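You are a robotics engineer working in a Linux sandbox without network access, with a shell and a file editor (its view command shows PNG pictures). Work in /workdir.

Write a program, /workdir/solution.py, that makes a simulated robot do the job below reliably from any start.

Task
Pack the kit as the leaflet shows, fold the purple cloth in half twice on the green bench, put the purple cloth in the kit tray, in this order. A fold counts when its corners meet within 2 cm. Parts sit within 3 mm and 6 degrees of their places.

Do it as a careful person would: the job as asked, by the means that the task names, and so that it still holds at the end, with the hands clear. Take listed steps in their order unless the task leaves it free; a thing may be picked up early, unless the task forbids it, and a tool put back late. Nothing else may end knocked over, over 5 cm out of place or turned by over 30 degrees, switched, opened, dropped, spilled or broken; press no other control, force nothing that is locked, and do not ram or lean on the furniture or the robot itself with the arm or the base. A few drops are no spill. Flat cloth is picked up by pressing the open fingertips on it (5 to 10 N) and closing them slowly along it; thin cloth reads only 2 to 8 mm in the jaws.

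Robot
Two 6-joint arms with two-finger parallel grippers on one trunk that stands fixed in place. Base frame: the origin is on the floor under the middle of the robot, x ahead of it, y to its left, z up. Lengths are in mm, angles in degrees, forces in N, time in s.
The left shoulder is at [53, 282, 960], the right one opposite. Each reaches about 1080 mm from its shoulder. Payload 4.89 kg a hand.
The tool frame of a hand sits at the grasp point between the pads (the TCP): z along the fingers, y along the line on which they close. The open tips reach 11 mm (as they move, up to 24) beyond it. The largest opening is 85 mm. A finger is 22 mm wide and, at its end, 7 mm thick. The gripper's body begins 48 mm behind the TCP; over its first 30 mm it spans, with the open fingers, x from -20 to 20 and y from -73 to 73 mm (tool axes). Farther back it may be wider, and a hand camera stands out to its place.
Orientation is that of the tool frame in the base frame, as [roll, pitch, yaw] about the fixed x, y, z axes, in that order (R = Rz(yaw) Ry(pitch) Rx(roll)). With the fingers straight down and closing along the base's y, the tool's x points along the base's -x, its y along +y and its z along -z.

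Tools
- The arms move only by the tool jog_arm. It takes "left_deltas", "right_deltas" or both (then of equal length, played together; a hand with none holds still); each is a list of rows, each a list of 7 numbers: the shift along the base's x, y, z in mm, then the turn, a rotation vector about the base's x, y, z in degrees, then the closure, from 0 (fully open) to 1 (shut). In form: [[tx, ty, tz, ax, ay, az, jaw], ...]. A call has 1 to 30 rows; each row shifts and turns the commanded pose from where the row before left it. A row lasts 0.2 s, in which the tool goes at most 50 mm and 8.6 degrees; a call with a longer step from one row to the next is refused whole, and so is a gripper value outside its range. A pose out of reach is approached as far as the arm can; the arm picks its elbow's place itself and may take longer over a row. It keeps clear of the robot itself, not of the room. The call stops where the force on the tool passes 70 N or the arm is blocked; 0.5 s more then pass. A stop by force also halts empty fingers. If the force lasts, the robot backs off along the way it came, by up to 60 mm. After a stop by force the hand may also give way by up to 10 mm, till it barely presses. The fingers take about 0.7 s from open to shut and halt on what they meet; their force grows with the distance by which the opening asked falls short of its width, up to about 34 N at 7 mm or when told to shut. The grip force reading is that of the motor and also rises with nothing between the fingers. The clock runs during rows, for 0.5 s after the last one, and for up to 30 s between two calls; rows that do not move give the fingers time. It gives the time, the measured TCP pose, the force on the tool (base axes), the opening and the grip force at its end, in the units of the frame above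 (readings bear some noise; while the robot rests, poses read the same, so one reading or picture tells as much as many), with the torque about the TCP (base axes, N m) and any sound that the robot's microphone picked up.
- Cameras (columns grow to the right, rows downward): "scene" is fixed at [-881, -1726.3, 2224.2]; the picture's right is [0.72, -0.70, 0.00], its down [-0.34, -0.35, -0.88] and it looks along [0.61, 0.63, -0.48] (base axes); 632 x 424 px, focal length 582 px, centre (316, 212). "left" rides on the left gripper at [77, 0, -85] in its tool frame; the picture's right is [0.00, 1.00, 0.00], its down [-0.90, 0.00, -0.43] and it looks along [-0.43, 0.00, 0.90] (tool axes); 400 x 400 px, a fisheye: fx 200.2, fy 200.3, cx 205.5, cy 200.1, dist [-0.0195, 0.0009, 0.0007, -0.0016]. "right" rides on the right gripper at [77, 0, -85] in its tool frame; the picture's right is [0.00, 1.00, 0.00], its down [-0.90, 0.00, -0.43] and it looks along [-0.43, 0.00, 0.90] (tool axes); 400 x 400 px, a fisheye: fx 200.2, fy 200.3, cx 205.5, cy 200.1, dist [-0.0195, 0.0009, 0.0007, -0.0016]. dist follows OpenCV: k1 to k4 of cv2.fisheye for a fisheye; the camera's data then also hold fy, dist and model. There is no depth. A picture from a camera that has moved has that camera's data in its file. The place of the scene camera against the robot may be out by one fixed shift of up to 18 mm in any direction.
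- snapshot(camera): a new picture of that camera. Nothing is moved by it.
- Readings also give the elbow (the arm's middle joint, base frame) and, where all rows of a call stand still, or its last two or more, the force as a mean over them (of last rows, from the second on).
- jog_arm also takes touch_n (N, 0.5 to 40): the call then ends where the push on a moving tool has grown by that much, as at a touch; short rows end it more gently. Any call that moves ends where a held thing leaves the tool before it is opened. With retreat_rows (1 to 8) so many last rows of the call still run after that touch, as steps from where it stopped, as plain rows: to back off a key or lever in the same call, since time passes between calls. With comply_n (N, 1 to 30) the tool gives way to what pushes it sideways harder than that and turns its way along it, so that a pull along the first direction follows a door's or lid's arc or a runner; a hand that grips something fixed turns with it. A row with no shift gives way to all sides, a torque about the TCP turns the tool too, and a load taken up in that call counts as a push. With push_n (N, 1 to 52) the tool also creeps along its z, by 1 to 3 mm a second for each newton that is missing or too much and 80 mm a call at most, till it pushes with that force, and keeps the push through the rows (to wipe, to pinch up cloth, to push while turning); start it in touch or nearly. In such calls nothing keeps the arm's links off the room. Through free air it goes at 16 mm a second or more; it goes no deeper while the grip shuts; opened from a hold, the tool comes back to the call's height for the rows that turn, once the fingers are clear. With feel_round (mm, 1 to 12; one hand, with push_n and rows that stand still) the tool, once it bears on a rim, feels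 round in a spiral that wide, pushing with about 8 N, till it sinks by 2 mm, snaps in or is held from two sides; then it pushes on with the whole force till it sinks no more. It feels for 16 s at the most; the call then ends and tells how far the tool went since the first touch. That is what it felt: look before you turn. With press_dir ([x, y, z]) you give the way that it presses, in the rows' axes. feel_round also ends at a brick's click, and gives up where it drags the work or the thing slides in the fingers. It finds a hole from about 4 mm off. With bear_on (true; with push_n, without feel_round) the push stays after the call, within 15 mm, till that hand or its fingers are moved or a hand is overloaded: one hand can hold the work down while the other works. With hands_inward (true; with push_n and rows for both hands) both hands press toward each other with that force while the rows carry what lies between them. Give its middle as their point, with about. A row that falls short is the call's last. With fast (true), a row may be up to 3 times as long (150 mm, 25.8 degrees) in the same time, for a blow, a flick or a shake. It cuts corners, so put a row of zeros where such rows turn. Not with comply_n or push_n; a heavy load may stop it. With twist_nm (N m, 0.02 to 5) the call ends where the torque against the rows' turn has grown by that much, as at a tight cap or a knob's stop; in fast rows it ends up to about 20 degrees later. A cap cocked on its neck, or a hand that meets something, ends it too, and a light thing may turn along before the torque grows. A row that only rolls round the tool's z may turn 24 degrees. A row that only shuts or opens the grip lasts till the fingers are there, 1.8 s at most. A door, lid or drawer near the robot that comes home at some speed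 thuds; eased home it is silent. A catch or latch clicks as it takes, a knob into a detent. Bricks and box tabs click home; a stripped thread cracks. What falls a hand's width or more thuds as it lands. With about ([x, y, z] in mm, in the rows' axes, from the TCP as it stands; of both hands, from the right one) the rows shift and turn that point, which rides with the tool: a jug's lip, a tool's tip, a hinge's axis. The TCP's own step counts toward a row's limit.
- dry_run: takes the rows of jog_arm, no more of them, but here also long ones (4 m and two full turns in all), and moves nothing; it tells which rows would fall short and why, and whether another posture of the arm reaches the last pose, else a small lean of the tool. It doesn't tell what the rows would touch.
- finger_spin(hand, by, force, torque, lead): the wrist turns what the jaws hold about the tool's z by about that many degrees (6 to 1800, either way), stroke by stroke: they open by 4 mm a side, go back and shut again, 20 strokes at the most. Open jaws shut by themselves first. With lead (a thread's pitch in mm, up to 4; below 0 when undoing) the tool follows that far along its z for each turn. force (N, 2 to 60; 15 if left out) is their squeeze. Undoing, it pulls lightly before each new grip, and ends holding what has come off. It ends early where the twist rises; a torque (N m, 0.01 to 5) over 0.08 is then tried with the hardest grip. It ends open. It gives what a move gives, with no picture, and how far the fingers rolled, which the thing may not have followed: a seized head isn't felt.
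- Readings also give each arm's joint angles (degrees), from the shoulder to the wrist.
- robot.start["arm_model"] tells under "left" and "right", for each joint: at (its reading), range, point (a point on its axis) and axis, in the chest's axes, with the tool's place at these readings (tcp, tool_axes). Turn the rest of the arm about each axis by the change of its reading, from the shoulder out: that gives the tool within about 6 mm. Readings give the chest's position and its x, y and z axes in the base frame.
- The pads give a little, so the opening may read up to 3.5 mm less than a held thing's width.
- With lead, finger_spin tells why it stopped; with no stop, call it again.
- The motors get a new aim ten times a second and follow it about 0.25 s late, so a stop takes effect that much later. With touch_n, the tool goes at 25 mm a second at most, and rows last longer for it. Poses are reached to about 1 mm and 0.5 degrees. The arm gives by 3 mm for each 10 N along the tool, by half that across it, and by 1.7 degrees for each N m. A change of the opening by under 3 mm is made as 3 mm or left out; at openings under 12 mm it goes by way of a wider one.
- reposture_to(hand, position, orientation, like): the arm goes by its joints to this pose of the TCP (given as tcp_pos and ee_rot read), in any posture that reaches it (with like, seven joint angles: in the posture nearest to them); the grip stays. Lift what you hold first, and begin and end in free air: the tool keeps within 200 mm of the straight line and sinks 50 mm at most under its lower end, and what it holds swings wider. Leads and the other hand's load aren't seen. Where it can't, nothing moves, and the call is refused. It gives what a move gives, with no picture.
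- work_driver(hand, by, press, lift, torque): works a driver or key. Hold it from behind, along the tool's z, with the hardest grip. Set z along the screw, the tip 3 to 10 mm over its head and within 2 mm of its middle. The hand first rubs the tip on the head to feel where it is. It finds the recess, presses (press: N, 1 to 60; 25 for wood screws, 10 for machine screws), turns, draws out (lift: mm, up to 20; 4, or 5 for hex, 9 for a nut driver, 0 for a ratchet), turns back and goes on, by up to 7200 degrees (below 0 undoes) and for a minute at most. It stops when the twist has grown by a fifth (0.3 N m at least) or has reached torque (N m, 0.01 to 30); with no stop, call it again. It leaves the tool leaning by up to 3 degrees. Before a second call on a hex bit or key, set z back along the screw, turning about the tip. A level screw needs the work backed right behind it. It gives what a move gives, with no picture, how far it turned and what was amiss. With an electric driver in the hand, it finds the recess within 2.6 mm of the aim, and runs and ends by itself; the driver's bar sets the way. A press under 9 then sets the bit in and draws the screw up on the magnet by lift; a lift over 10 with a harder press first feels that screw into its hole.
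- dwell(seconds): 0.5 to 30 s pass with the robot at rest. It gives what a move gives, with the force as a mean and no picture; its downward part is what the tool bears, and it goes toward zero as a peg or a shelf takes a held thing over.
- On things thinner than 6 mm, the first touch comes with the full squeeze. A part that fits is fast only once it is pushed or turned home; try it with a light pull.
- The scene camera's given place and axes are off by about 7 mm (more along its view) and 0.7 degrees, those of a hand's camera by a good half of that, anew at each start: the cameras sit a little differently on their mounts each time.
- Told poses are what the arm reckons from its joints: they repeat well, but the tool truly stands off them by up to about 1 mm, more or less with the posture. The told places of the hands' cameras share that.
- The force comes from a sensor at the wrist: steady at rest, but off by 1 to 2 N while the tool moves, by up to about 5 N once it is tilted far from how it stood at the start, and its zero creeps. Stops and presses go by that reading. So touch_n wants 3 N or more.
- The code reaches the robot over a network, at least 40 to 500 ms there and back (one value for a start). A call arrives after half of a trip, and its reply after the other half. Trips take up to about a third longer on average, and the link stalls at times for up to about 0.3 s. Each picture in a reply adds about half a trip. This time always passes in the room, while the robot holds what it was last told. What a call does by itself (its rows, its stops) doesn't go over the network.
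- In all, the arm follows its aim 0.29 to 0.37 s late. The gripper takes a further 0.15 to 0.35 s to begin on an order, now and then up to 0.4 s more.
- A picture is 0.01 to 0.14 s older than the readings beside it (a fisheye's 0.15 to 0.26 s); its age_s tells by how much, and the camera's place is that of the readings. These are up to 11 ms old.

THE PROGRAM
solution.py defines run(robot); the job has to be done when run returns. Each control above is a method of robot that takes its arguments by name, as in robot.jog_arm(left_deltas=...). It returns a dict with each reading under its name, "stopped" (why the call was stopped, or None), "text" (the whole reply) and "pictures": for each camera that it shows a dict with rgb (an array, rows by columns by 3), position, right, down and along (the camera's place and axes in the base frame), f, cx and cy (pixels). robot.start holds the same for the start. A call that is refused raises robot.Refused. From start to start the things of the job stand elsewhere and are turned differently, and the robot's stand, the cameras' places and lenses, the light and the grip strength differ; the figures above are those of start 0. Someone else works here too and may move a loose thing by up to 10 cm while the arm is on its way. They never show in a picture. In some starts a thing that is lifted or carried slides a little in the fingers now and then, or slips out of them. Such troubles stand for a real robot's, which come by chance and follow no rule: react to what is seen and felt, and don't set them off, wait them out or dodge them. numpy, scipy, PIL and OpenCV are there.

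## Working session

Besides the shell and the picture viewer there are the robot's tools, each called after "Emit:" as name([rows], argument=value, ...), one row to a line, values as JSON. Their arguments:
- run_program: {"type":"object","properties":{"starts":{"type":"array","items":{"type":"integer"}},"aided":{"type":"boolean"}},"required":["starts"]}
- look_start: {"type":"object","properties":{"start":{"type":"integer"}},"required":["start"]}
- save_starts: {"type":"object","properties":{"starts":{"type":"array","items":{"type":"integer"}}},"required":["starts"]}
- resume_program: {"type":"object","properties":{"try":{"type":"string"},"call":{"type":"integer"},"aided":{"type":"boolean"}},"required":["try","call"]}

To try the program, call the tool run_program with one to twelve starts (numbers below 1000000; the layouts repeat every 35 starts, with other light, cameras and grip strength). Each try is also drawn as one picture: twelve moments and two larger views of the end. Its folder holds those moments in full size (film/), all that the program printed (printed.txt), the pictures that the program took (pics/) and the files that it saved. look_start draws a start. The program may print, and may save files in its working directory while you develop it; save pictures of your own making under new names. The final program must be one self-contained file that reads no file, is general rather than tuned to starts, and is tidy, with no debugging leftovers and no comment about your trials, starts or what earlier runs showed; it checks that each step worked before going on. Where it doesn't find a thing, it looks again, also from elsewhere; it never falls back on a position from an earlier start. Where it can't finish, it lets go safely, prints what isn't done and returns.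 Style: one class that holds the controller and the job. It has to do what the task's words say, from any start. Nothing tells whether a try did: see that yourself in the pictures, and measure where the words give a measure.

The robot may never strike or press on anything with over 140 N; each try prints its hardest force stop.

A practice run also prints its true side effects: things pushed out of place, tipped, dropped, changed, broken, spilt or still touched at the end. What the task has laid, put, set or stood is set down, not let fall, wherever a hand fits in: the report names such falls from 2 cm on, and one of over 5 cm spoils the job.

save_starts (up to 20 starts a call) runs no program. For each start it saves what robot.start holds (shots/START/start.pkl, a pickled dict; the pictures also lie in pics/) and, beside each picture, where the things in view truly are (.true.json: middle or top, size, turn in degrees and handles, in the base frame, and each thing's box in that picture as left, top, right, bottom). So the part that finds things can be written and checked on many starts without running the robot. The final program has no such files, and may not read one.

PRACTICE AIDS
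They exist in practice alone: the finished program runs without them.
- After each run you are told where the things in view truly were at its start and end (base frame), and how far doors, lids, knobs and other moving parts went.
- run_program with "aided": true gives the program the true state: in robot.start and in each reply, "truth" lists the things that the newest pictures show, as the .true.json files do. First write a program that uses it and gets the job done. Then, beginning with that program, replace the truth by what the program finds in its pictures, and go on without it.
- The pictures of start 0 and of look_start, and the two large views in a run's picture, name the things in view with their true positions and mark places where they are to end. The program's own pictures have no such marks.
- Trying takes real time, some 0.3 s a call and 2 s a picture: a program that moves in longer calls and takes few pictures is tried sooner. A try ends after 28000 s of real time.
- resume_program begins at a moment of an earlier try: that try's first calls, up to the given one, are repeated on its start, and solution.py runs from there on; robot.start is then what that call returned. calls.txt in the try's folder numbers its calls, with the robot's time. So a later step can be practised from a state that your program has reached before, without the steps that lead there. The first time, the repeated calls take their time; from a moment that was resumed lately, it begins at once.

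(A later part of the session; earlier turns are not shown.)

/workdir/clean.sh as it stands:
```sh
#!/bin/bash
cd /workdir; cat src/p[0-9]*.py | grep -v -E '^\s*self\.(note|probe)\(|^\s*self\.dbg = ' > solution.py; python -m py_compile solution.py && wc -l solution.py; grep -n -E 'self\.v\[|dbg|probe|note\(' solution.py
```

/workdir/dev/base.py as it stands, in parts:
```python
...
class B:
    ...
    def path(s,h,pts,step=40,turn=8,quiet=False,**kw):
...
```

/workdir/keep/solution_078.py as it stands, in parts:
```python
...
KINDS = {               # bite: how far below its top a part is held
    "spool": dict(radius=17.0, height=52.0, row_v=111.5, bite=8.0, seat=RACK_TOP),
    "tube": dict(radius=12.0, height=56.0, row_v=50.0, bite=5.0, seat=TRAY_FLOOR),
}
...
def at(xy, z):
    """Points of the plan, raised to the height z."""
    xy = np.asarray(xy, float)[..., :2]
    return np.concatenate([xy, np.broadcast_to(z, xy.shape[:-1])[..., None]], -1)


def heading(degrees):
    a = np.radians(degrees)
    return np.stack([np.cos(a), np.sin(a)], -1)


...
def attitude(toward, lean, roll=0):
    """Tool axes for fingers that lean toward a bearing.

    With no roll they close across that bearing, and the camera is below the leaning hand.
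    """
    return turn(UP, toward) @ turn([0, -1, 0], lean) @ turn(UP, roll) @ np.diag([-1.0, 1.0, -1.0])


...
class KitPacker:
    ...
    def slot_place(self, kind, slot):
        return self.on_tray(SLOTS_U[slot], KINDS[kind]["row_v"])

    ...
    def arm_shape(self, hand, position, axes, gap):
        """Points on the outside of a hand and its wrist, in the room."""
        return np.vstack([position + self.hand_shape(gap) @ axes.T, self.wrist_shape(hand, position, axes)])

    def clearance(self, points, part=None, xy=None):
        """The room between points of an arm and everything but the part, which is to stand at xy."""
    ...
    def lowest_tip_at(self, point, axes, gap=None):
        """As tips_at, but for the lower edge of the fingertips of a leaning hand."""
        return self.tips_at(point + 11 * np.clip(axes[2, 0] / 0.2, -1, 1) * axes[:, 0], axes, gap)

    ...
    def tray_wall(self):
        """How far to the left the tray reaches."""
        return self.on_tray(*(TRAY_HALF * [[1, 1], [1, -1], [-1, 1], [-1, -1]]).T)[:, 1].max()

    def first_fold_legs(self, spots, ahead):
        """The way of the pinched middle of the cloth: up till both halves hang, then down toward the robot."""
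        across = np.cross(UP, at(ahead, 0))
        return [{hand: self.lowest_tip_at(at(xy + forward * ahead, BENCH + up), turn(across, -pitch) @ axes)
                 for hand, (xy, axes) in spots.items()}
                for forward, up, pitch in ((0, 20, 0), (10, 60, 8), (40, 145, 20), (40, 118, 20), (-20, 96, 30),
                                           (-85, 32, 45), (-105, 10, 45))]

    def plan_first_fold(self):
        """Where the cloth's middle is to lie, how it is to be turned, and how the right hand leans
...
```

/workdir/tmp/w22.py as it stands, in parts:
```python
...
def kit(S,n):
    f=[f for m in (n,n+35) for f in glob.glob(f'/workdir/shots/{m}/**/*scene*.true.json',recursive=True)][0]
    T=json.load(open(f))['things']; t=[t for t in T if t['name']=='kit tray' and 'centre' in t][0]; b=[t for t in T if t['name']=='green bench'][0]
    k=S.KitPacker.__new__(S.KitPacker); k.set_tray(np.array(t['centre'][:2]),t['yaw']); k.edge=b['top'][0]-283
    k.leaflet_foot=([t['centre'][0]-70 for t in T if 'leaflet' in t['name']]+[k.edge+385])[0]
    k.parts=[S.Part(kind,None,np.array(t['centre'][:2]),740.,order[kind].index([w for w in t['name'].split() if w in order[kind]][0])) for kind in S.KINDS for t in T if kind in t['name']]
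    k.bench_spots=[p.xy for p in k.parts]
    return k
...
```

```bash
cd /workdir && cat > tmp/w32.py <<'E'
import sys; sys.path[:0]=['/workdir','/workdir/tools','/workdir/tmp','/workdir/keep']
from w22 import *
import solution_078 as P
def one(n):
    r=[n]
    for S in (P,N):
        k=kit(S,n)
        for p in k.parts: p.xy,p.foot,p.seated=k.slot_place(p.kind,p.slot),S.KINDS[p.kind]['seat'],True
        try: m,yaw,lean=k.plan_first_fold()
        except S.Failure: r+=[np.nan]*5; continue
        ahead,left=S.heading(yaw),S.heading(yaw+90); xy=m-(S.CLOTH/2-14)*left; axes=S.attitude(yaw+90,lean,180)
        poses=[k.lowest_tip_at(S.at(xy+f*ahead,740),axes) for f in (0,20)]+[l['right'] for l in k.first_fold_legs({'right':(xy,axes)},ahead)]
        r+=[m[0]-k.edge,m[1]-k.tray_wall(),yaw,lean,min(k.clearance(k.arm_shape('right',*p[:2],32)) for p in poses)]
    return r
if __name__=='__main__':
    np.set_printoptions(precision=0,suppress=True,linewidth=200); print(np.array(Pool(2).map(one,range(35))))
E
python tmp/w32.py
```

```text
[[  0. 136. 145.   0.  24.  10. 136. 145.   0.  24.  10.]
 [  1. 156. 174. -10.  34.  11. 156. 174. -10.  34.  11.]
 [  2. 136. 153.   0.  22.  11. 136. 153.   0.  22.  11.]
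 [  3. 136. 153.   0.  22.  11. 136. 153.   0.  22.  11.]
 [  4. 136. 161.   0.  28.  12. 136. 161.   0.  28.  12.]
 [  5. 136. 145.   0.  22.  10. 136. 145.   0.  22.  10.]
 [  6. 136. 153.   0.  24.  10. 136. 153.   0.  24.  10.]
 [  7. 136. 145.   0.  22.  11. 136. 145.   0.  22.  11.]
 [  8. 136. 153.   0.  22.  11. 136. 153.   0.  22.  11.]
 [  9. 136. 153.   0.  22.  11. 136. 153.   0.  22.  11.]
 [ 10. 136. 153.   0.  22.  11. 136. 153.   0.  22.  11.]
 [ 11. 136. 145.   0.  24.  10. 136. 145.   0.  24.  10.]
 [ 12. 156. 182. -10.  40.  11. 156. 182. -10.  40.  11.]
 [ 13. 136. 145.   0.  22.  11. 136. 145.   0.  22.  11.]
 [ 14. 136. 145.   0.  22.  11. 136. 145.   0.  22.  11.]
 [ 15. 136. 145.   0.  22.  10. 136. 145.   0.  22.  10.]
 [ 16. 136. 153.   0.  22.  11. 136. 153.   0.  22.  11.]
 [ 17. 136. 153.   0.  24.  10. 136. 153.   0.  24.  10.]
 [ 18. 136. 161.   0.  30.  10. 136. 161.   0.  30.  10.]
 [ 19. 136. 169.   0.  38.  10. 136. 169.   0.  38.  10.]
 [ 20. 136. 161.   0.  30.  10. 136. 161.   0.  30.  10.]
 [ 21. 136. 145.   0.  22.  10. 136. 145.   0.  22.  10.]
 [ 22. 136. 153.   0.  22.  11. 136. 153.   0.  22.  11.]
 [ 23. 136. 153.   0.  22.  11. 136. 153.   0.  22.  11.]
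 [ 24. 136. 153.   0.  22.  11. 136. 153.   0.  22.  11.]
 [ 25. 136. 153.   0.  22.  11. 136. 153.   0.  22.  11.]
 [ 26. 136. 153.   0.  22.  11. 136. 153.   0.  22.  11.]
 [ 27. 136. 169.   0.  34.  13. 136. 169.   0.  34.  13.]
 [ 28. 136. 145.   0.  22.  11. 136. 145.   0.  22.  11.]
 [ 29. 136. 153.   0.  22.  11. 136. 153.   0.  22.  11.]
 [ 30. 136. 153.   0.  22.  11. 136. 153.   0.  22.  11.]
 [ 31. 156. 182. -10.  30.  12. 156. 182. -10.  30.  12.]
 [ 32. 136. 153.   0.  22.  11. 136. 153.   0.  22.  11.]
 [ 33. 136. 161.   0.  30.  11. 136. 161.   0.  30.  11.]
 [ 34. 136. 153.   0.  24.  10. 136. 153.   0.  24.  10.]]
```

```bash
cd /workdir && ls runs/078_*229*/ | head -20; grep -i -E "tray|bench" runs/078_*229*/*.txt | cut -c1-300 | head; cat tmp/w30.py | head -30
```

```text
calls.txt
film
film.png
pics
printed.txt
solution.py
runs/078_start229/printed.txt:The kit is packed, and the folded cloth lies in the tray.
import sys,inspect,textwrap; sys.path[:0]=['/workdir','/workdir/tools','/workdir/tmp']
from w22 import *
src=textwrap.dedent(inspect.getsource(N.KitPacker.plan_first_fold)).replace("if 10 - cost <= best[0]:","if False:").replace("            if worth > best[0]:","            self.alts[yaw,nearer]=max(self.alts.get((yaw,nearer),(-99,)),(round(worth,1),round(worth+cost,1),aside,lean))\n            if worth > best[0]:")
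ns=dict(vars(N)); exec(src,ns); N.KitPacker.plan_first_fold=ns['plan_first_fold']
for n,mid,yaw in ((19,(794,155),-89),(19,(794,161),-90),(19,(794,175),-90),(12,(836,112),-93),(12,(836,135),-93)):
    k=kit(N,n); k.set_tray(np.array(mid,float),yaw); k.alts={}
    for p in k.parts: p.xy,p.foot,p.seated=k.slot_place(p.kind,p.slot),N.KINDS[p.kind]['seat'],True
    try: r=k.plan_first_fold()
    except Exception as e: r=e
    print(n,mid,round(k.tray_wall()),k.edge,r,{a:tuple(map(float,b)) for a,b in k.alts.items()})
```

```bash
cd /workdir && python tmp/w30.py; cat > tmp/w33.py <<'E'
import sys; sys.path[:0]=['/workdir','/workdir/tools','/workdir/tmp','/workdir/keep']
from w22 import *
import solution_078 as P
def one(a):
    n,dx,dy=a; r=[n,dx,dy]
    for S in (P,N):
        k=kit(S,n); k.tray_middle=k.tray_middle+[dx,dy]
        for p in k.parts: p.xy,p.foot,p.seated=k.slot_place(p.kind,p.slot),S.KINDS[p.kind]['seat'],True
        try: m,yaw,lean=k.plan_first_fold()
        except S.Failure: r+=[np.nan]*5; continue
        ahead,left=S.heading(yaw),S.heading(yaw+90); xy=m-(S.CLOTH/2-14)*left; axes=S.attitude(yaw+90,lean,180)
        poses=[k.lowest_tip_at(S.at(xy+f*ahead,740),axes) for f in (0,20)]+[l['right'] for l in k.first_fold_legs({'right':(xy,axes)},ahead)]
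        r+=[m[0]-k.edge,m[1]-k.tray_wall(),yaw,lean,min(k.clearance(k.arm_shape('right',*p[:2],32)) for p in poses)]
    return r
if __name__=='__main__':
    np.set_printoptions(precision=0,suppress=True,linewidth=200); R=np.array(Pool(2).map(one,[(n,0,dy) for n in (1,4,12,18,19,20,27,31,33) for dy in (25,50,75)])); print(R)
E
python tmp/w33.py
```

```text
19 (794, 155) 270 592.0 (array([728.        , 438.51354079]), 0, 38) {(0, 0): (7.2, 9.6, 24.0, 38.0), (0, 22): (2.7, 10.0, 16.0, 30.0), (-10, 0): (5.1, 10.0, 8.0, 34.0), (-10, 22): (0.2, 10.0, 0.0, 26.0), (-20, 0): (2.4, 10.0, 0.0, 32.0), (-20, 22): (-2.9, 10.0, 0.0, 28.0)}
19 (794, 161) 273 592.0 (array([748.31683679, 454.97041838]), -10, 38) {(0, 0): (4.7, 7.5, 32.0, 44.0), (0, 22): (2.6, 9.9, 16.0, 30.0), (-10, 0): (4.8, 10.0, 16.0, 38.0), (-10, 22): (-0.1, 10.0, 8.0, 28.0), (-20, 0): (2.3, 10.0, 0.0, 34.0), (-20, 22): (-2.9, 10.0, 0.0, 28.0)}
19 (794, 175) 287 592.0 (array([748.31683679, 468.97041838]), -10, 42) {(0, 0): (-1.1, 1.3, 16.0, 42.0), (0, 22): (1.9, 10.0, 32.0, 40.0), (-10, 0): (2.4, 7.8, 16.0, 42.0), (-10, 22): (-0.3, 10.0, 8.0, 32.0), (-20, 0): (1.8, 10.0, 8.0, 40.0), (-20, 22): (-3.1, 10.0, 0.0, 32.0)}
12 (836, 112) 231 642.0 (array([798.31683679, 421.40563992]), -10, 44) {(0, 0): (-2.2, 0.3, 16.0, 44.0), (0, 22): (1.9, 10.0, 32.0, 40.0), (-10, 0): (4.3, 10.0, 24.0, 44.0), (-10, 22): (0.0, 10.0, 0.0, 30.0), (-20, 0): (2.2, 10.0, 0.0, 36.0), (-20, 22): (-3.0, 10.0, 0.0, 30.0)}
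12 (836, 135) 254 642.0 (array([818.01635677, 437.18389696]), -20, 44) {(0, 22): (-6.0, 1.9, 16.0, 42.0), (-10, 0): (-4.7, 0.5, 0.0, 44.0), (-10, 22): (-0.8, 10.0, 16.0, 40.0), (-20, 0): (-0.7, 7.5, 0.0, 44.0), (-20, 22): (-3.3, 10.0, 0.0, 36.0)}
[[  1.   0.  25. 176. 183. -20.  40.   9. 176. 183. -20.  40.   9.]
 [  1.   0.  50. 154. 183. -20.  40.  10. 154. 183. -20.  40.  10.]
 [  1.   0.  75.  nan  nan  nan  nan  nan  nan  nan  nan  nan  nan]
 [  4.   0.  25. 136. 177.   0.  40.  11. 136. 177.   0.  40.  11.]
 [  4.   0.  50. 156. 182. -10.  42.   8. 156. 182. -10.  42.   8.]
 [  4.   0.  75. 136. 145.   0.  48.  -1. 154. 191. -20.  42.   9.]
 [ 12.   0.  25. 134. 182. -10.  40.  11. 134. 182. -10.  40.  11.]
 [ 12.   0.  50. 154. 183. -20.  44.   6. 154. 183. -20.  44.   6.]
 [ 12.   0.  75.  nan  nan  nan  nan  nan  nan  nan  nan  nan  nan]
 [ 18.   0.  25. 136. 185.   0.  48.   9. 156. 174. -10.  34.  11.]
 [ 18.   0.  50. 176. 183. -20.  38.  11. 176. 183. -20.  38.  11.]
 [ 18.   0.  75. 134. 182. -10.  44.   8. 134. 182. -10.  44.   8.]
 [ 19.   0.  25. 114. 169.   0.  38.  10. 114. 169.   0.  38.  10.]
 [ 19.   0.  50. 154. 183. -20.  40.  10. 154. 183. -20.  40.  10.]
 [ 19.   0.  75.  nan  nan  nan  nan  nan  nan  nan  nan  nan  nan]
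 [ 20.   0.  25. 136. 185.   0.  46.  11. 136. 177.   0.  42.   9.]
 [ 20.   0.  50. 156. 182. -10.  42.   8. 156. 182. -10.  42.   8.]
 [ 20.   0.  75. 134. 182. -10.  42.   8. 134. 182. -10.  42.   8.]
 [ 27.   0.  25. 156. 182. -10.  38.  11. 156. 182. -10.  38.  11.]
 [ 27.   0.  50. 176. 183. -20.  42.   8. 176. 183. -20.  42.   8.]
 [ 27.   0.  75. 154. 183. -20.  44.   6. 154. 183. -20.  44.   6.]
 [ 31.   0.  25. 176. 183. -20.  32.  13. 176. 183. -20.  32.  13.]
 [ 31.   0.  50. 154. 183. -20.  32.  11. 154. 183. -20.  32.  11.]
 [ 31.   0.  75. 156. 166. -10.  48.  -8. 154. 199. -20.  44.  -1.]
 [ 33.   0.  25. 136. 169.   0.  40.   8. 136. 169.   0.  40.   8.]
 [ 33.   0.  50. 156. 190. -10.  48.   9. 156. 174. -10.  42.   8.]
 [ 33.   0.  75. 134. 174. -10.  40.  10. 134. 174. -10.  40.  10.]]
```

```bash
cd /workdir && ./clean.sh; cp solution.py keep/solution_081.py; rm -rf keep/src_081; cp -r src keep/src_081
```

```text
1541 solution.py
```

Emit:
run_program(starts=[236,237,238,239,240,241,242,243,244,245,246,247])

```text
start 236: the program ran to its end; ended at 744 s after 426 calls; force stops 0; side effects: none; picture: runs/081_start236/film.png
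truly, at the start (base frame, mm): kit tray middle [792.0, 72.0, 769.0], turned -91.0 degrees; short black spool middle [847.0, -342.0, 766.0], turned 3.0 degrees; short red spool middle [835.0, -100.0, 766.0], turned 125.0 degrees; short teal spool middle [783.0, -305.0, 766.0], turned -161.0 degrees; short purple spool middle [697.0, -116.0, 766.0], turned 178.0 degrees; short white spool middle [779.0, -223.0, 766.0], turned 129.0 degrees; yellow bead tube middle [626.0, -179.0, 768.0], turned 83.0 degrees; pink bead tube middle [645.0, -104.0, 768.0], turned -179.0 degrees; blue bead tube middle [857.0, -191.0, 768.0], turned -115.0 degrees; orange bead tube middle [641.0, -333.0, 768.0], turned 106.0 degrees; green bead tube middle [808.0, -153.0, 768.0], turned -95.0 degrees; purple cloth middle [856.0, 342.0, 741.0], its own corners [[727.0, 488.0, 741.0], [710.0, 229.0, 741.0], [973.0, 205.0, 741.0], [991.0, 464.0, 741.0]], 100% lying open; green bench top [875.0, 260.0, 740.0], turned -90.0 degrees; kit tray top [733.0, 73.0, 745.0], turned -91.0 degrees; class kit leaflet middle [1053.0, -100.0, 873.0], turned -90.0 degrees
truly, at the end (base frame, mm): kit tray middle [792.0, 73.0, 769.0], turned -91.0 degrees; short black spool middle [906.0, 155.0, 790.0], turned -3.0 degrees; short red spool middle [905.0, 112.0, 790.0], turned 141.0 degrees; short teal spool middle [904.0, 71.0, 790.0], turned -141.0 degrees; short purple spool middle [902.0, 29.0, 790.0], turned 132.0 degrees; short white spool middle [901.0, -13.0, 790.0], turned 149.0 degrees; yellow bead tube middle [844.0, 156.0, 773.0], turned 68.0 degrees; pink bead tube middle [842.0, 115.0, 773.0], turned 176.0 degrees; blue bead tube middle [842.0, 73.0, 773.0], turned -120.0 degrees; orange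 bead tube middle [840.0, 31.0, 773.0], turned 101.0 degrees; green bead tube middle [840.0, -11.0, 773.0], turned -100.0 degrees; purple cloth middle [735.0, 82.0, 750.0], its own corners [[676.0, 133.0, 746.0], [681.0, 124.0, 747.0], [676.0, 128.0, 748.0], [669.0, 130.0, 748.0]], 27% lying open; green bench top [875.0, 260.0, 740.0], turned -90.0 degrees; kit tray top [733.0, 75.0, 745.0], turned -91.0 degrees; class kit leaflet middle [1053.0, -100.0, 873.0], turned -90.0 degrees
The kit is packed, and the folded cloth lies in the tray.

start 237: the program ran to its end; ended at 652 s after 426 calls; force stops 0; side effects: none; picture: runs/081_start237/film.png
truly, at the start (base frame, mm): kit tray middle [783.0, 138.0, 769.0], turned -89.0 degrees; short black spool middle [661.0, -210.0, 766.0], turned -77.0 degrees; short red spool middle [797.0, -153.0, 766.0], turned 89.0 degrees; short teal spool middle [717.0, -148.0, 766.0], turned -82.0 degrees; short purple spool middle [749.0, -47.0, 766.0], turned 110.0 degrees; short white spool middle [902.0, -240.0, 766.0], turned -95.0 degrees; yellow bead tube middle [871.0, -42.0, 768.0], turned 177.0 degrees; pink bead tube middle [811.0, -29.0, 768.0], turned 32.0 degrees; blue bead tube middle [739.0, -207.0, 768.0], turned -152.0 degrees; orange bead tube middle [856.0, -113.0, 768.0], turned 129.0 degrees; green bead tube middle [920.0, -109.0, 768.0], turned 77.0 degrees; purple cloth middle [785.0, 463.0, 741.0], its own corners [[656.0, 609.0, 741.0], [640.0, 350.0, 744.0], [902.0, 327.0, 741.0], [920.0, 585.0, 741.0]], 100% lying open; green bench top [875.0, 360.0, 740.0], turned -90.0 degrees; kit tray top [724.0, 137.0, 745.0], turned -89.0 degrees
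truly, at the end (base frame, mm): kit tray middle [784.0, 141.0, 769.0], turned -89.0 degrees; short black spool middle [895.0, 226.0, 790.0], turned -93.0 degrees; short red spool middle [895.0, 185.0, 790.0], turned 39.0 degrees; short teal spool middle [896.0, 143.0, 790.0], turned -117.0 degrees; short purple spool middle [897.0, 101.0, 790.0], turned 126.0 degrees; short white spool middle [897.0, 59.0, 790.0], turned -76.0 degrees; yellow bead tube middle [834.0, 225.0, 773.0], turned 137.0 degrees; pink bead tube middle [834.0, 184.0, 773.0], turned 27.0 degrees; blue bead tube middle [835.0, 142.0, 773.0], turned -156.0 degrees; orange bead tube middle [836.0, 100.0, 773.0], turned 124.0 degrees; green bead tube middle [836.0, 58.0, 773.0], turned 71.0 degrees; purple cloth middle [728.0, 148.0, 749.0], its own corners [[657.0, 192.0, 746.0], [664.0, 185.0, 747.0], [662.0, 199.0, 750.0], [661.0, 193.0, 750.0]], 27% lying open; green bench top [875.0, 360.0, 740.0], turned -90.0 degrees; kit tray top [725.0, 140.0, 745.0], turned -89.0 degrees; class kit leaflet middle [1052.0, -57.0, 873.0], turned -90.0 degrees
The kit is packed, and the folded cloth lies in the tray.

start 238: the program ran to its end; ended at 734 s after 444 calls; force stops 0; side effects: none; picture: runs/081_start238/film.png
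truly, at the start (base frame, mm): kit tray middle [817.0, 43.0, 769.0], turned -87.0 degrees; short black spool middle [734.0, -169.0, 766.0], turned 91.0 degrees; short red spool middle [719.0, -325.0, 766.0], turned -90.0 degrees; short teal spool middle [951.0, -135.0, 766.0], turned 151.0 degrees; short purple spool middle [865.0, -199.0, 766.0], turned -1.0 degrees; short white spool middle [855.0, -283.0, 766.0], turned 102.0 degrees; yellow bead tube middle [839.0, -130.0, 768.0], turned -170.0 degrees; pink bead tube middle [788.0, -224.0, 768.0], turned 102.0 degrees; blue bead tube middle [695.0, -277.0, 768.0], turned -68.0 degrees; orange bead tube middle [762.0, -110.0, 768.0], turned 171.0 degrees; green bead tube middle [909.0, -249.0, 768.0], turned 141.0 degrees; purple cloth middle [864.0, 376.0, 741.0], its own corners [[743.0, 529.0, 741.0], [712.0, 271.0, 741.0], [973.0, 234.0, 741.0], [1005.0, 491.0, 741.0]], 100% lying open; green bench top [925.0, 260.0, 740.0], turned -90.0 degrees; kit tray top [758.0, 40.0, 745.0], turned -87.0 degrees
truly, at the end (base frame, mm): kit tray middle [820.0, 45.0, 769.0], turned -88.0 degrees; short black spool middle [929.0, 133.0, 790.0], turned 86.0 degrees; short red spool middle [930.0, 90.0, 790.0], turned -80.0 degrees; short teal spool middle [931.0, 49.0, 790.0], turned 160.0 degrees; short purple spool middle [933.0, 7.0, 790.0], turned 34.0 degrees; short white spool middle [934.0, -35.0, 790.0], turned 122.0 degrees; yellow bead tube middle [868.0, 131.0, 773.0], turned 179.0 degrees; pink bead tube middle [869.0, 89.0, 773.0], turned 95.0 degrees; blue bead tube middle [870.0, 47.0, 773.0], turned -69.0 degrees; orange bead tube middle [871.0, 5.0, 773.0], turned 158.0 degrees; green bead tube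 middle [872.0, -37.0, 773.0], turned 142.0 degrees; purple cloth middle [759.0, 51.0, 752.0], its own corners [[695.0, 100.0, 746.0], [701.0, 88.0, 747.0], [699.0, 95.0, 747.0], [695.0, 97.0, 747.0]], 26% lying open; green bench top [925.0, 260.0, 740.0], turned -90.0 degrees; kit tray top [761.0, 43.0, 745.0], turned -88.0 degrees; class kit leaflet middle [1092.0, -59.0, 873.0], turned -91.0 degrees
The kit is packed, and the folded cloth lies in the tray.

start 239: the program ran to its end; ended at 704 s after 450 calls; force stops 0; side effects: none; picture: runs/081_start239/film.png
truly, at the start (base frame, mm): kit tray middle [770.0, 111.0, 769.0], turned -92.0 degrees; short black spool middle [719.0, -98.0, 766.0], turned -37.0 degrees; short red spool middle [699.0, -186.0, 766.0], turned 27.0 degrees; short teal spool middle [637.0, -81.0, 766.0], turned 15.0 degrees; short purple spool middle [780.0, -286.0, 766.0], turned -22.0 degrees; short white spool middle [709.0, -256.0, 766.0], turned 154.0 degrees; yellow bead tube middle [645.0, -226.0, 768.0], turned -74.0 degrees; pink bead tube middle [822.0, -73.0, 768.0], turned -133.0 degrees; blue bead tube middle [910.0, -203.0, 768.0], turned 53.0 degrees; orange bead tube middle [810.0, -205.0, 768.0], turned 30.0 degrees; green bead tube middle [908.0, -96.0, 768.0], turned 78.0 degrees; purple cloth middle [800.0, 409.0, 741.0], its own corners [[654.0, 539.0, 741.0], [668.0, 280.0, 741.0], [931.0, 287.0, 741.0], [919.0, 547.0, 741.0]], 100% lying open; green bench top [875.0, 310.0, 740.0], turned -90.0 degrees; kit tray top [711.0, 112.0, 745.0], turned -92.0 degrees
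truly, at the end (base frame, mm): kit tray middle [772.0, 114.0, 769.0], turned -92.0 degrees; short black spool middle [887.0, 194.0, 790.0], turned -52.0 degrees; short red spool middle [885.0, 152.0, 790.0], turned 25.0 degrees; short teal spool middle [884.0, 111.0, 790.0], turned 35.0 degrees; short purple spool middle [883.0, 69.0, 790.0], turned -2.0 degrees; short white spool middle [881.0, 27.0, 790.0], turned 159.0 degrees; yellow bead tube middle [825.0, 197.0, 773.0], turned -90.0 degrees; pink bead tube middle [824.0, 155.0, 773.0], turned -145.0 degrees; blue bead tube middle [823.0, 113.0, 773.0], turned 45.0 degrees; orange bead tube middle [821.0, 71.0, 773.0], turned 25.0 degrees; green bead tube middle [819.0, 29.0, 773.0], turned 72.0 degrees; purple cloth middle [710.0, 127.0, 749.0], its own corners [[648.0, 183.0, 746.0], [654.0, 171.0, 747.0], [655.0, 174.0, 748.0], [651.0, 178.0, 748.0]], 26% lying open; green bench top [875.0, 310.0, 740.0], turned -90.0 degrees; kit tray top [713.0, 117.0, 745.0], turned -92.0 degrees; class kit leaflet middle [1052.0, -48.0, 873.0], turned -90.0 degrees
The kit is packed, and the folded cloth lies in the tray.

start 240: the program ran to its end; ended at 759 s after 423 calls; force stops 0; side effects: none; picture: runs/081_start240/film.png
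truly, at the start (base frame, mm): kit tray middle [789.0, 61.0, 769.0], turned -94.0 degrees; short black spool middle [920.0, -340.0, 766.0], turned -82.0 degrees; short red spool middle [701.0, -137.0, 766.0], turned 50.0 degrees; short teal spool middle [735.0, -211.0, 766.0], turned -134.0 degrees; short purple spool middle [656.0, -290.0, 766.0], turned -108.0 degrees; short white spool middle [875.0, -183.0, 766.0], turned 37.0 degrees; yellow bead tube middle [905.0, -128.0, 768.0], turned 65.0 degrees; pink bead tube middle [840.0, -111.0, 768.0], turned -84.0 degrees; blue bead tube middle [773.0, -308.0, 768.0], turned -63.0 degrees; orange bead tube middle [659.0, -360.0, 768.0], turned -151.0 degrees; green bead tube middle [639.0, -102.0, 768.0], turned -136.0 degrees; purple cloth middle [795.0, 362.0, 741.0], its own corners [[660.0, 502.0, 741.0], [655.0, 242.0, 741.0], [917.0, 233.0, 741.0], [924.0, 490.0, 741.0]], 100% lying open; green bench top [875.0, 260.0, 740.0], turned -90.0 degrees; kit tray top [730.0, 65.0, 745.0], turned -94.0 degrees
truly, at the end (base frame, mm): kit tray middle [787.0, 64.0, 769.0], turned -94.0 degrees; short black spool middle [904.0, 140.0, 790.0], turned -82.0 degrees; short red spool middle [901.0, 98.0, 790.0], turned 40.0 degrees; short teal spool middle [898.0, 56.0, 790.0], turned -118.0 degrees; short purple spool middle [895.0, 14.0, 790.0], turned -123.0 degrees; short white spool middle [892.0, -28.0, 790.0], turned 51.0 degrees; yellow bead tube middle [842.0, 145.0, 773.0], turned 35.0 degrees; pink bead tube middle [839.0, 103.0, 773.0], turned -94.0 degrees; blue bead tube middle [836.0, 60.0, 773.0], turned -73.0 degrees; orange bead tube middle [833.0, 19.0, 773.0], turned -162.0 degrees; green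 bead tube middle [831.0, -23.0, 773.0], turned -146.0 degrees; purple cloth middle [729.0, 74.0, 749.0], its own corners [[666.0, 128.0, 746.0], [670.0, 120.0, 746.0], [668.0, 133.0, 746.0], [665.0, 126.0, 748.0]], 28% lying open; green bench top [875.0, 260.0, 740.0], turned -90.0 degrees; kit tray top [728.0, 68.0, 745.0], turned -94.0 degrees; class kit leaflet middle [1053.0, -100.0, 873.0], turned -90.0 degrees
The kit is packed, and the folded cloth lies in the tray.

start 241: the program ran to its end; ended at 985 s after 555 calls; force stops 0; side effects: none; picture: runs/081_start241/film.png
truly, at the start (base frame, mm): kit tray middle [815.0, 64.0, 769.0], turned 85.0 degrees; short black spool middle [781.0, -122.0, 766.0], turned 81.0 degrees; short red spool middle [871.0, -189.0, 766.0], turned -40.0 degrees; short teal spool middle [752.0, -213.0, 766.0], turned 163.0 degrees; short purple spool middle [761.0, -299.0, 766.0], turned -76.0 degrees; short white spool middle [894.0, -336.0, 766.0], turned 95.0 degrees; yellow bead tube middle [958.0, -102.0, 768.0], turned 110.0 degrees; pink bead tube middle [828.0, -313.0, 768.0], turned 161.0 degrees; blue bead tube middle [953.0, -168.0, 768.0], turned -77.0 degrees; orange bead tube middle [863.0, -132.0, 768.0], turned -77.0 degrees; green bead tube middle [726.0, -102.0, 768.0], turned -80.0 degrees; purple cloth middle [816.0, 399.0, 741.0], its own corners [[676.0, 536.0, 741.0], [677.0, 276.0, 741.0], [941.0, 271.0, 741.0], [941.0, 530.0, 741.0]], 100% lying open; green bench top [925.0, 260.0, 740.0], turned -90.0 degrees; kit tray top [874.0, 59.0, 745.0], turned 85.0 degrees
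truly, at the end (base frame, mm): kit tray middle [817.0, 68.0, 769.0], turned 85.0 degrees; short black spool middle [698.0, -6.0, 790.0], turned 81.0 degrees; short red spool middle [701.0, 36.0, 790.0], turned -29.0 degrees; short teal spool middle [705.0, 77.0, 790.0], turned -144.0 degrees; short purple spool middle [709.0, 120.0, 790.0], turned -97.0 degrees; short white spool middle [713.0, 161.0, 790.0], turned 77.0 degrees; yellow bead tube middle [760.0, -11.0, 773.0], turned 160.0 degrees; pink bead tube middle [764.0, 31.0, 773.0], turned 89.0 degrees; blue bead tube middle [767.0, 72.0, 773.0], turned -27.0 degrees; orange bead tube middle [771.0, 114.0, 773.0], turned -28.0 degrees; green bead tube middle [774.0, 156.0, 773.0], turned -31.0 degrees; purple cloth middle [881.0, 71.0, 750.0], its own corners [[818.0, 130.0, 746.0], [820.0, 121.0, 747.0], [823.0, 134.0, 746.0], [819.0, 123.0, 749.0]], 27% lying open; green bench top [925.0, 260.0, 740.0], turned -90.0 degrees; kit tray top [876.0, 62.0, 745.0], turned 85.0 degrees; class kit leaflet middle [1093.0, -144.0, 873.0], turned -88.0 degrees
The kit is packed, and the folded cloth lies in the tray.

start 242: the program ran to its end; ended at 845 s after 427 calls; force stops 0; side effects: none; picture: runs/081_start242/film.png
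truly, at the start (base frame, mm): kit tray middle [780.0, 91.0, 769.0], turned -90.0 degrees; short black spool middle [767.0, -242.0, 766.0], turned -88.0 degrees; short red spool middle [886.0, -296.0, 766.0], turned -169.0 degrees; short teal spool middle [724.0, -71.0, 766.0], turned 136.0 degrees; short purple spool middle [844.0, -208.0, 766.0], turned 108.0 degrees; short white spool middle [870.0, -81.0, 766.0], turned 163.0 degrees; yellow bead tube middle [692.0, -179.0, 768.0], turned 132.0 degrees; pink bead tube middle [915.0, -241.0, 768.0], turned 135.0 degrees; blue bead tube middle [813.0, -114.0, 768.0], turned -16.0 degrees; orange bead tube middle [752.0, -154.0, 768.0], turned 27.0 degrees; green bead tube middle [690.0, -249.0, 768.0], turned 77.0 degrees; purple cloth middle [847.0, 419.0, 741.0], its own corners [[711.0, 559.0, 741.0], [707.0, 299.0, 741.0], [971.0, 289.0, 741.0], [975.0, 547.0, 741.0]], 100% lying open; green bench top [875.0, 310.0, 740.0], turned -90.0 degrees; kit tray top [721.0, 91.0, 745.0], turned -90.0 degrees
truly, at the end (base frame, mm): kit tray middle [781.0, 94.0, 769.0], turned -91.0 degrees; short black spool middle [894.0, 176.0, 790.0], turned -115.0 degrees; short red spool middle [894.0, 134.0, 790.0], turned -159.0 degrees; short teal spool middle [893.0, 92.0, 790.0], turned 140.0 degrees; short purple spool middle [892.0, 50.0, 790.0], turned 128.0 degrees; short white spool middle [891.0, 8.0, 790.0], turned -143.0 degrees; yellow bead tube middle [833.0, 177.0, 773.0], turned 91.0 degrees; pink bead tube middle [832.0, 136.0, 773.0], turned 128.0 degrees; blue bead tube middle [831.0, 93.0, 773.0], turned -66.0 degrees; orange bead tube middle [830.0, 51.0, 773.0], turned 23.0 degrees; green bead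 tube middle [830.0, 9.0, 773.0], turned 72.0 degrees; purple cloth middle [724.0, 102.0, 751.0], its own corners [[658.0, 156.0, 746.0], [664.0, 148.0, 747.0], [664.0, 158.0, 747.0], [663.0, 150.0, 748.0]], 26% lying open; green bench top [875.0, 310.0, 740.0], turned -90.0 degrees; kit tray top [722.0, 95.0, 745.0], turned -91.0 degrees; class kit leaflet middle [1053.0, -50.0, 873.0], turned -90.0 degrees
The kit is packed, and the folded cloth lies in the tray.

start 243: the program ran to its end; ended at 727 s after 422 calls; force stops 0; side effects: none; picture: runs/081_start243/film.png
truly, at the start (base frame, mm): kit tray middle [829.0, 66.0, 769.0], turned -94.0 degrees; short black spool middle [806.0, -364.0, 766.0], turned -123.0 degrees; short red spool middle [730.0, -185.0, 766.0], turned 5.0 degrees; short teal spool middle [691.0, -275.0, 766.0], turned -88.0 degrees; short purple spool middle [692.0, -130.0, 766.0], turned -12.0 degrees; short white spool middle [902.0, -163.0, 766.0], turned -166.0 degrees; yellow bead tube middle [823.0, -266.0, 768.0], turned 2.0 degrees; pink bead tube middle [937.0, -274.0, 768.0], turned -49.0 degrees; blue bead tube middle [671.0, -330.0, 768.0], turned 78.0 degrees; orange bead tube middle [851.0, -215.0, 768.0], turned 83.0 degrees; green bead tube middle [751.0, -283.0, 768.0], turned -68.0 degrees; purple cloth middle [842.0, 373.0, 741.0], its own corners [[697.0, 505.0, 741.0], [708.0, 245.0, 741.0], [972.0, 250.0, 741.0], [962.0, 509.0, 741.0]], 100% lying open; green bench top [925.0, 260.0, 740.0], turned -90.0 degrees; kit tray top [770.0, 70.0, 745.0], turned -94.0 degrees
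truly, at the end (base frame, mm): kit tray middle [830.0, 66.0, 769.0], turned -94.0 degrees; short black spool middle [947.0, 143.0, 790.0], turned -139.0 degrees; short red spool middle [944.0, 101.0, 790.0], turned -9.0 degrees; short teal spool middle [942.0, 59.0, 790.0], turned -83.0 degrees; short purple spool middle [939.0, 18.0, 790.0], turned -2.0 degrees; short white spool middle [936.0, -24.0, 790.0], turned -136.0 degrees; yellow bead tube middle [886.0, 148.0, 773.0], turned -43.0 degrees; pink bead tube middle [883.0, 106.0, 773.0], turned -59.0 degrees; blue bead tube middle [881.0, 64.0, 773.0], turned 68.0 degrees; orange bead tube middle [878.0, 22.0, 773.0], turned 74.0 degrees; green bead tube middle [874.0, -20.0, 773.0], turned -78.0 degrees; purple cloth middle [774.0, 80.0, 749.0], its own corners [[717.0, 142.0, 746.0], [722.0, 131.0, 747.0], [714.0, 139.0, 748.0], [710.0, 134.0, 748.0]], 28% lying open; green bench top [925.0, 260.0, 740.0], turned -90.0 degrees; kit tray top [771.0, 70.0, 745.0], turned -94.0 degrees; class kit leaflet middle [1103.0, -100.0, 873.0], turned -90.0 degrees
The kit is packed, and the folded cloth lies in the tray.

start 244: the program ran to its end; ended at 715 s after 428 calls; force stops 0; side effects: none; picture: runs/081_start244/film.png
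truly, at the start (base frame, mm): kit tray middle [780.0, 122.0, 769.0], turned -90.0 degrees; short black spool middle [881.0, -282.0, 766.0], turned -26.0 degrees; short red spool middle [804.0, -70.0, 766.0], turned 46.0 degrees; short teal spool middle [843.0, -161.0, 766.0], turned -155.0 degrees; short purple spool middle [912.0, -219.0, 766.0], turned 57.0 degrees; short white spool middle [671.0, -246.0, 766.0], turned -30.0 degrees; yellow bead tube middle [738.0, -195.0, 768.0], turned -139.0 degrees; pink bead tube middle [670.0, -37.0, 768.0], turned 20.0 degrees; blue bead tube middle [775.0, -276.0, 768.0], turned 22.0 degrees; orange bead tube middle [723.0, -262.0, 768.0], turned 92.0 degrees; green bead tube middle [703.0, -89.0, 768.0], turned 70.0 degrees; purple cloth middle [825.0, 390.0, 741.0], its own corners [[686.0, 527.0, 741.0], [686.0, 267.0, 741.0], [949.0, 262.0, 741.0], [950.0, 521.0, 741.0]], 100% lying open; green bench top [875.0, 310.0, 740.0], turned -90.0 degrees; kit tray top [721.0, 122.0, 745.0], turned -90.0 degrees
truly, at the end (base frame, mm): kit tray middle [782.0, 126.0, 769.0], turned -90.0 degrees; short black spool middle [894.0, 210.0, 790.0], turned -36.0 degrees; short red spool middle [893.0, 167.0, 790.0], turned 29.0 degrees; short teal spool middle [893.0, 126.0, 790.0], turned -145.0 degrees; short purple spool middle [893.0, 84.0, 790.0], turned 77.0 degrees; short white spool middle [893.0, 42.0, 790.0], turned 40.0 degrees; yellow bead tube middle [833.0, 210.0, 773.0], turned -166.0 degrees; pink bead tube middle [832.0, 168.0, 773.0], turned 45.0 degrees; blue bead tube middle [832.0, 126.0, 773.0], turned 2.0 degrees; orange bead tube middle [832.0, 84.0, 773.0], turned 87.0 degrees; green bead tube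 middle [832.0, 42.0, 773.0], turned 64.0 degrees; purple cloth middle [724.0, 138.0, 750.0], its own corners [[660.0, 194.0, 751.0], [667.0, 183.0, 748.0], [664.0, 183.0, 750.0], [659.0, 186.0, 750.0]], 26% lying open; green bench top [875.0, 310.0, 740.0], turned -90.0 degrees; kit tray top [723.0, 126.0, 745.0], turned -90.0 degrees; class kit leaflet middle [1053.0, -50.0, 873.0], turned -90.0 degrees
The kit is packed, and the folded cloth lies in the tray.

start 245: the program ran to its end; ended at 790 s after 422 calls; force stops 0; side effects: none; picture: runs/081_start245/film.png
truly, at the start (base frame, mm): kit tray middle [782.0, 114.0, 769.0], turned -85.0 degrees; short black spool middle [793.0, -98.0, 766.0], turned 95.0 degrees; short red spool middle [838.0, -203.0, 766.0], turned -81.0 degrees; short teal spool middle [898.0, -148.0, 766.0], turned 91.0 degrees; short purple spool middle [854.0, -48.0, 766.0], turned 89.0 degrees; short white spool middle [606.0, -250.0, 766.0], turned 70.0 degrees; yellow bead tube middle [650.0, -166.0, 768.0], turned -62.0 degrees; pink bead tube middle [778.0, -299.0, 768.0], turned 33.0 degrees; blue bead tube middle [736.0, -190.0, 768.0], turned -5.0 degrees; orange bead tube middle [874.0, -300.0, 768.0], turned 96.0 degrees; green bead tube middle [889.0, -236.0, 768.0], turned 24.0 degrees; purple cloth middle [805.0, 388.0, 741.0], its own corners [[689.0, 545.0, 741.0], [650.0, 287.0, 741.0], [910.0, 244.0, 741.0], [950.0, 498.0, 741.0]], 100% lying open; green bench top [875.0, 310.0, 740.0], turned -90.0 degrees; kit tray top [724.0, 109.0, 745.0], turned -85.0 degrees
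truly, at the end (base frame, mm): kit tray middle [782.0, 116.0, 769.0], turned -84.0 degrees; short black spool middle [885.0, 210.0, 790.0], turned 90.0 degrees; short red spool middle [889.0, 169.0, 790.0], turned -55.0 degrees; short teal spool middle [893.0, 127.0, 790.0], turned 105.0 degrees; short purple spool middle [897.0, 85.0, 790.0], turned 108.0 degrees; short white spool middle [901.0, 44.0, 790.0], turned 95.0 degrees; yellow bead tube middle [824.0, 205.0, 773.0], turned -73.0 degrees; pink bead tube middle [828.0, 163.0, 773.0], turned 34.0 degrees; blue bead tube middle [831.0, 121.0, 773.0], turned -5.0 degrees; orange bead tube middle [835.0, 80.0, 773.0], turned 96.0 degrees; green bead tube middle [840.0, 38.0, 773.0], turned 24.0 degrees; purple cloth middle [723.0, 120.0, 749.0], its own corners [[650.0, 163.0, 746.0], [655.0, 156.0, 747.0], [653.0, 168.0, 747.0], [652.0, 160.0, 748.0]], 28% lying open; green bench top [875.0, 310.0, 740.0], turned -90.0 degrees; kit tray top [723.0, 110.0, 745.0], turned -84.0 degrees; class kit leaflet middle [1053.0, -50.0, 873.0], turned -90.0 degrees
The kit is packed, and the folded cloth lies in the tray.

start 246: the program ran to its end; ended at 653 s after 422 calls; force stops 0; side effects: none; picture: runs/081_start246/film.png
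truly, at the start (base frame, mm): kit tray middle [843.0, 102.0, 769.0], turned -89.0 degrees; short black spool middle [767.0, -217.0, 766.0], turned 97.0 degrees; short red spool middle [715.0, -76.0, 766.0], turned 35.0 degrees; short teal spool middle [851.0, -225.0, 766.0], turned 170.0 degrees; short purple spool middle [852.0, -59.0, 766.0], turned -93.0 degrees; short white spool middle [896.0, -139.0, 766.0], turned 13.0 degrees; yellow bead tube middle [943.0, -86.0, 768.0], turned 76.0 degrees; pink bead tube middle [680.0, -253.0, 768.0], turned -59.0 degrees; blue bead tube middle [693.0, -130.0, 768.0], turned -16.0 degrees; orange bead tube middle [941.0, -188.0, 768.0], turned -2.0 degrees; green bead tube middle [706.0, -196.0, 768.0], turned -98.0 degrees; purple cloth middle [845.0, 407.0, 741.0], its own corners [[691.0, 527.0, 741.0], [721.0, 269.0, 742.0], [984.0, 294.0, 741.0], [955.0, 551.0, 741.0]], 100% lying open; green bench top [925.0, 310.0, 740.0], turned -90.0 degrees; kit tray top [784.0, 101.0, 745.0], turned -89.0 degrees
truly, at the end (base frame, mm): kit tray middle [781.0, 96.0, 769.0], turned -90.0 degrees; short black spool middle [892.0, 181.0, 790.0], turned 57.0 degrees; short red spool middle [893.0, 139.0, 790.0], turned 44.0 degrees; short teal spool middle [893.0, 98.0, 790.0], turned -170.0 degrees; short purple spool middle [893.0, 56.0, 790.0], turned -99.0 degrees; short white spool middle [894.0, 14.0, 790.0], turned 72.0 degrees; yellow bead tube middle [832.0, 181.0, 773.0], turned 60.0 degrees; pink bead tube middle [831.0, 139.0, 773.0], turned -64.0 degrees; blue bead tube middle [831.0, 97.0, 773.0], turned 19.0 degrees; orange bead tube middle [831.0, 55.0, 773.0], turned -8.0 degrees; green bead tube middle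 [833.0, 13.0, 773.0], turned -103.0 degrees; purple cloth middle [720.0, 111.0, 751.0], its own corners [[655.0, 164.0, 747.0], [661.0, 154.0, 748.0], [659.0, 153.0, 750.0], [657.0, 161.0, 751.0]], 25% lying open; green bench top [925.0, 310.0, 740.0], turned -90.0 degrees; kit tray top [722.0, 96.0, 745.0], turned -90.0 degrees; class kit leaflet middle [1103.0, -50.0, 873.0], turned -90.0 degrees
The kit is packed, and the folded cloth lies in the tray.

start 247: the program ran to its end; ended at 700 s after 425 calls; force stops 0; side effects: none; picture: runs/081_start247/film.png
truly, at the start (base frame, mm): kit tray middle [779.0, 111.0, 769.0], turned -90.0 degrees; short black spool middle [657.0, -135.0, 766.0], turned 152.0 degrees; short red spool middle [830.0, -135.0, 766.0], turned 54.0 degrees; short teal spool middle [713.0, -239.0, 766.0], turned 142.0 degrees; short purple spool middle [772.0, -304.0, 766.0], turned 49.0 degrees; short white spool middle [888.0, -219.0, 766.0], turned -55.0 degrees; yellow bead tube middle [823.0, -55.0, 768.0], turned -22.0 degrees; pink bead tube middle [740.0, -141.0, 768.0], turned -60.0 degrees; blue bead tube middle [841.0, -277.0, 768.0], turned 10.0 degrees; orange bead tube middle [790.0, -188.0, 768.0], turned 4.0 degrees; green bead tube middle [869.0, -40.0, 768.0], turned 72.0 degrees; purple cloth middle [847.0, 415.0, 741.0], its own corners [[726.0, 568.0, 741.0], [695.0, 310.0, 741.0], [956.0, 272.0, 741.0], [988.0, 529.0, 741.0]], 100% lying open; green bench top [875.0, 310.0, 740.0], turned -90.0 degrees; kit tray top [720.0, 111.0, 745.0], turned -90.0 degrees
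truly, at the end (base frame, mm): kit tray middle [779.0, 114.0, 769.0], turned -90.0 degrees; short black spool middle [890.0, 199.0, 790.0], turned 133.0 degrees; short red spool middle [891.0, 157.0, 790.0], turned 69.0 degrees; short teal spool middle [891.0, 115.0, 790.0], turned 167.0 degrees; short purple spool middle [891.0, 73.0, 790.0], turned 70.0 degrees; short white spool middle [891.0, 31.0, 790.0], turned -25.0 degrees; yellow bead tube middle [829.0, 199.0, 773.0], turned -4.0 degrees; pink bead tube middle [829.0, 157.0, 773.0], turned -56.0 degrees; blue bead tube middle [829.0, 115.0, 773.0], turned 4.0 degrees; orange bead tube middle [829.0, 73.0, 773.0], turned -1.0 degrees; green bead tube middle [829.0, 31.0, 773.0], turned 56.0 degrees; purple cloth middle [719.0, 124.0, 749.0], its own corners [[651.0, 174.0, 746.0], [655.0, 167.0, 747.0], [654.0, 175.0, 748.0], [653.0, 170.0, 748.0]], 27% lying open; green bench top [875.0, 310.0, 740.0], turned -90.0 degrees; kit tray top [720.0, 114.0, 745.0], turned -90.0 degrees; class kit leaflet middle [1049.0, -62.0, 873.0], turned -89.0 degrees
The kit is packed, and the folded cloth lies in the tray.
```

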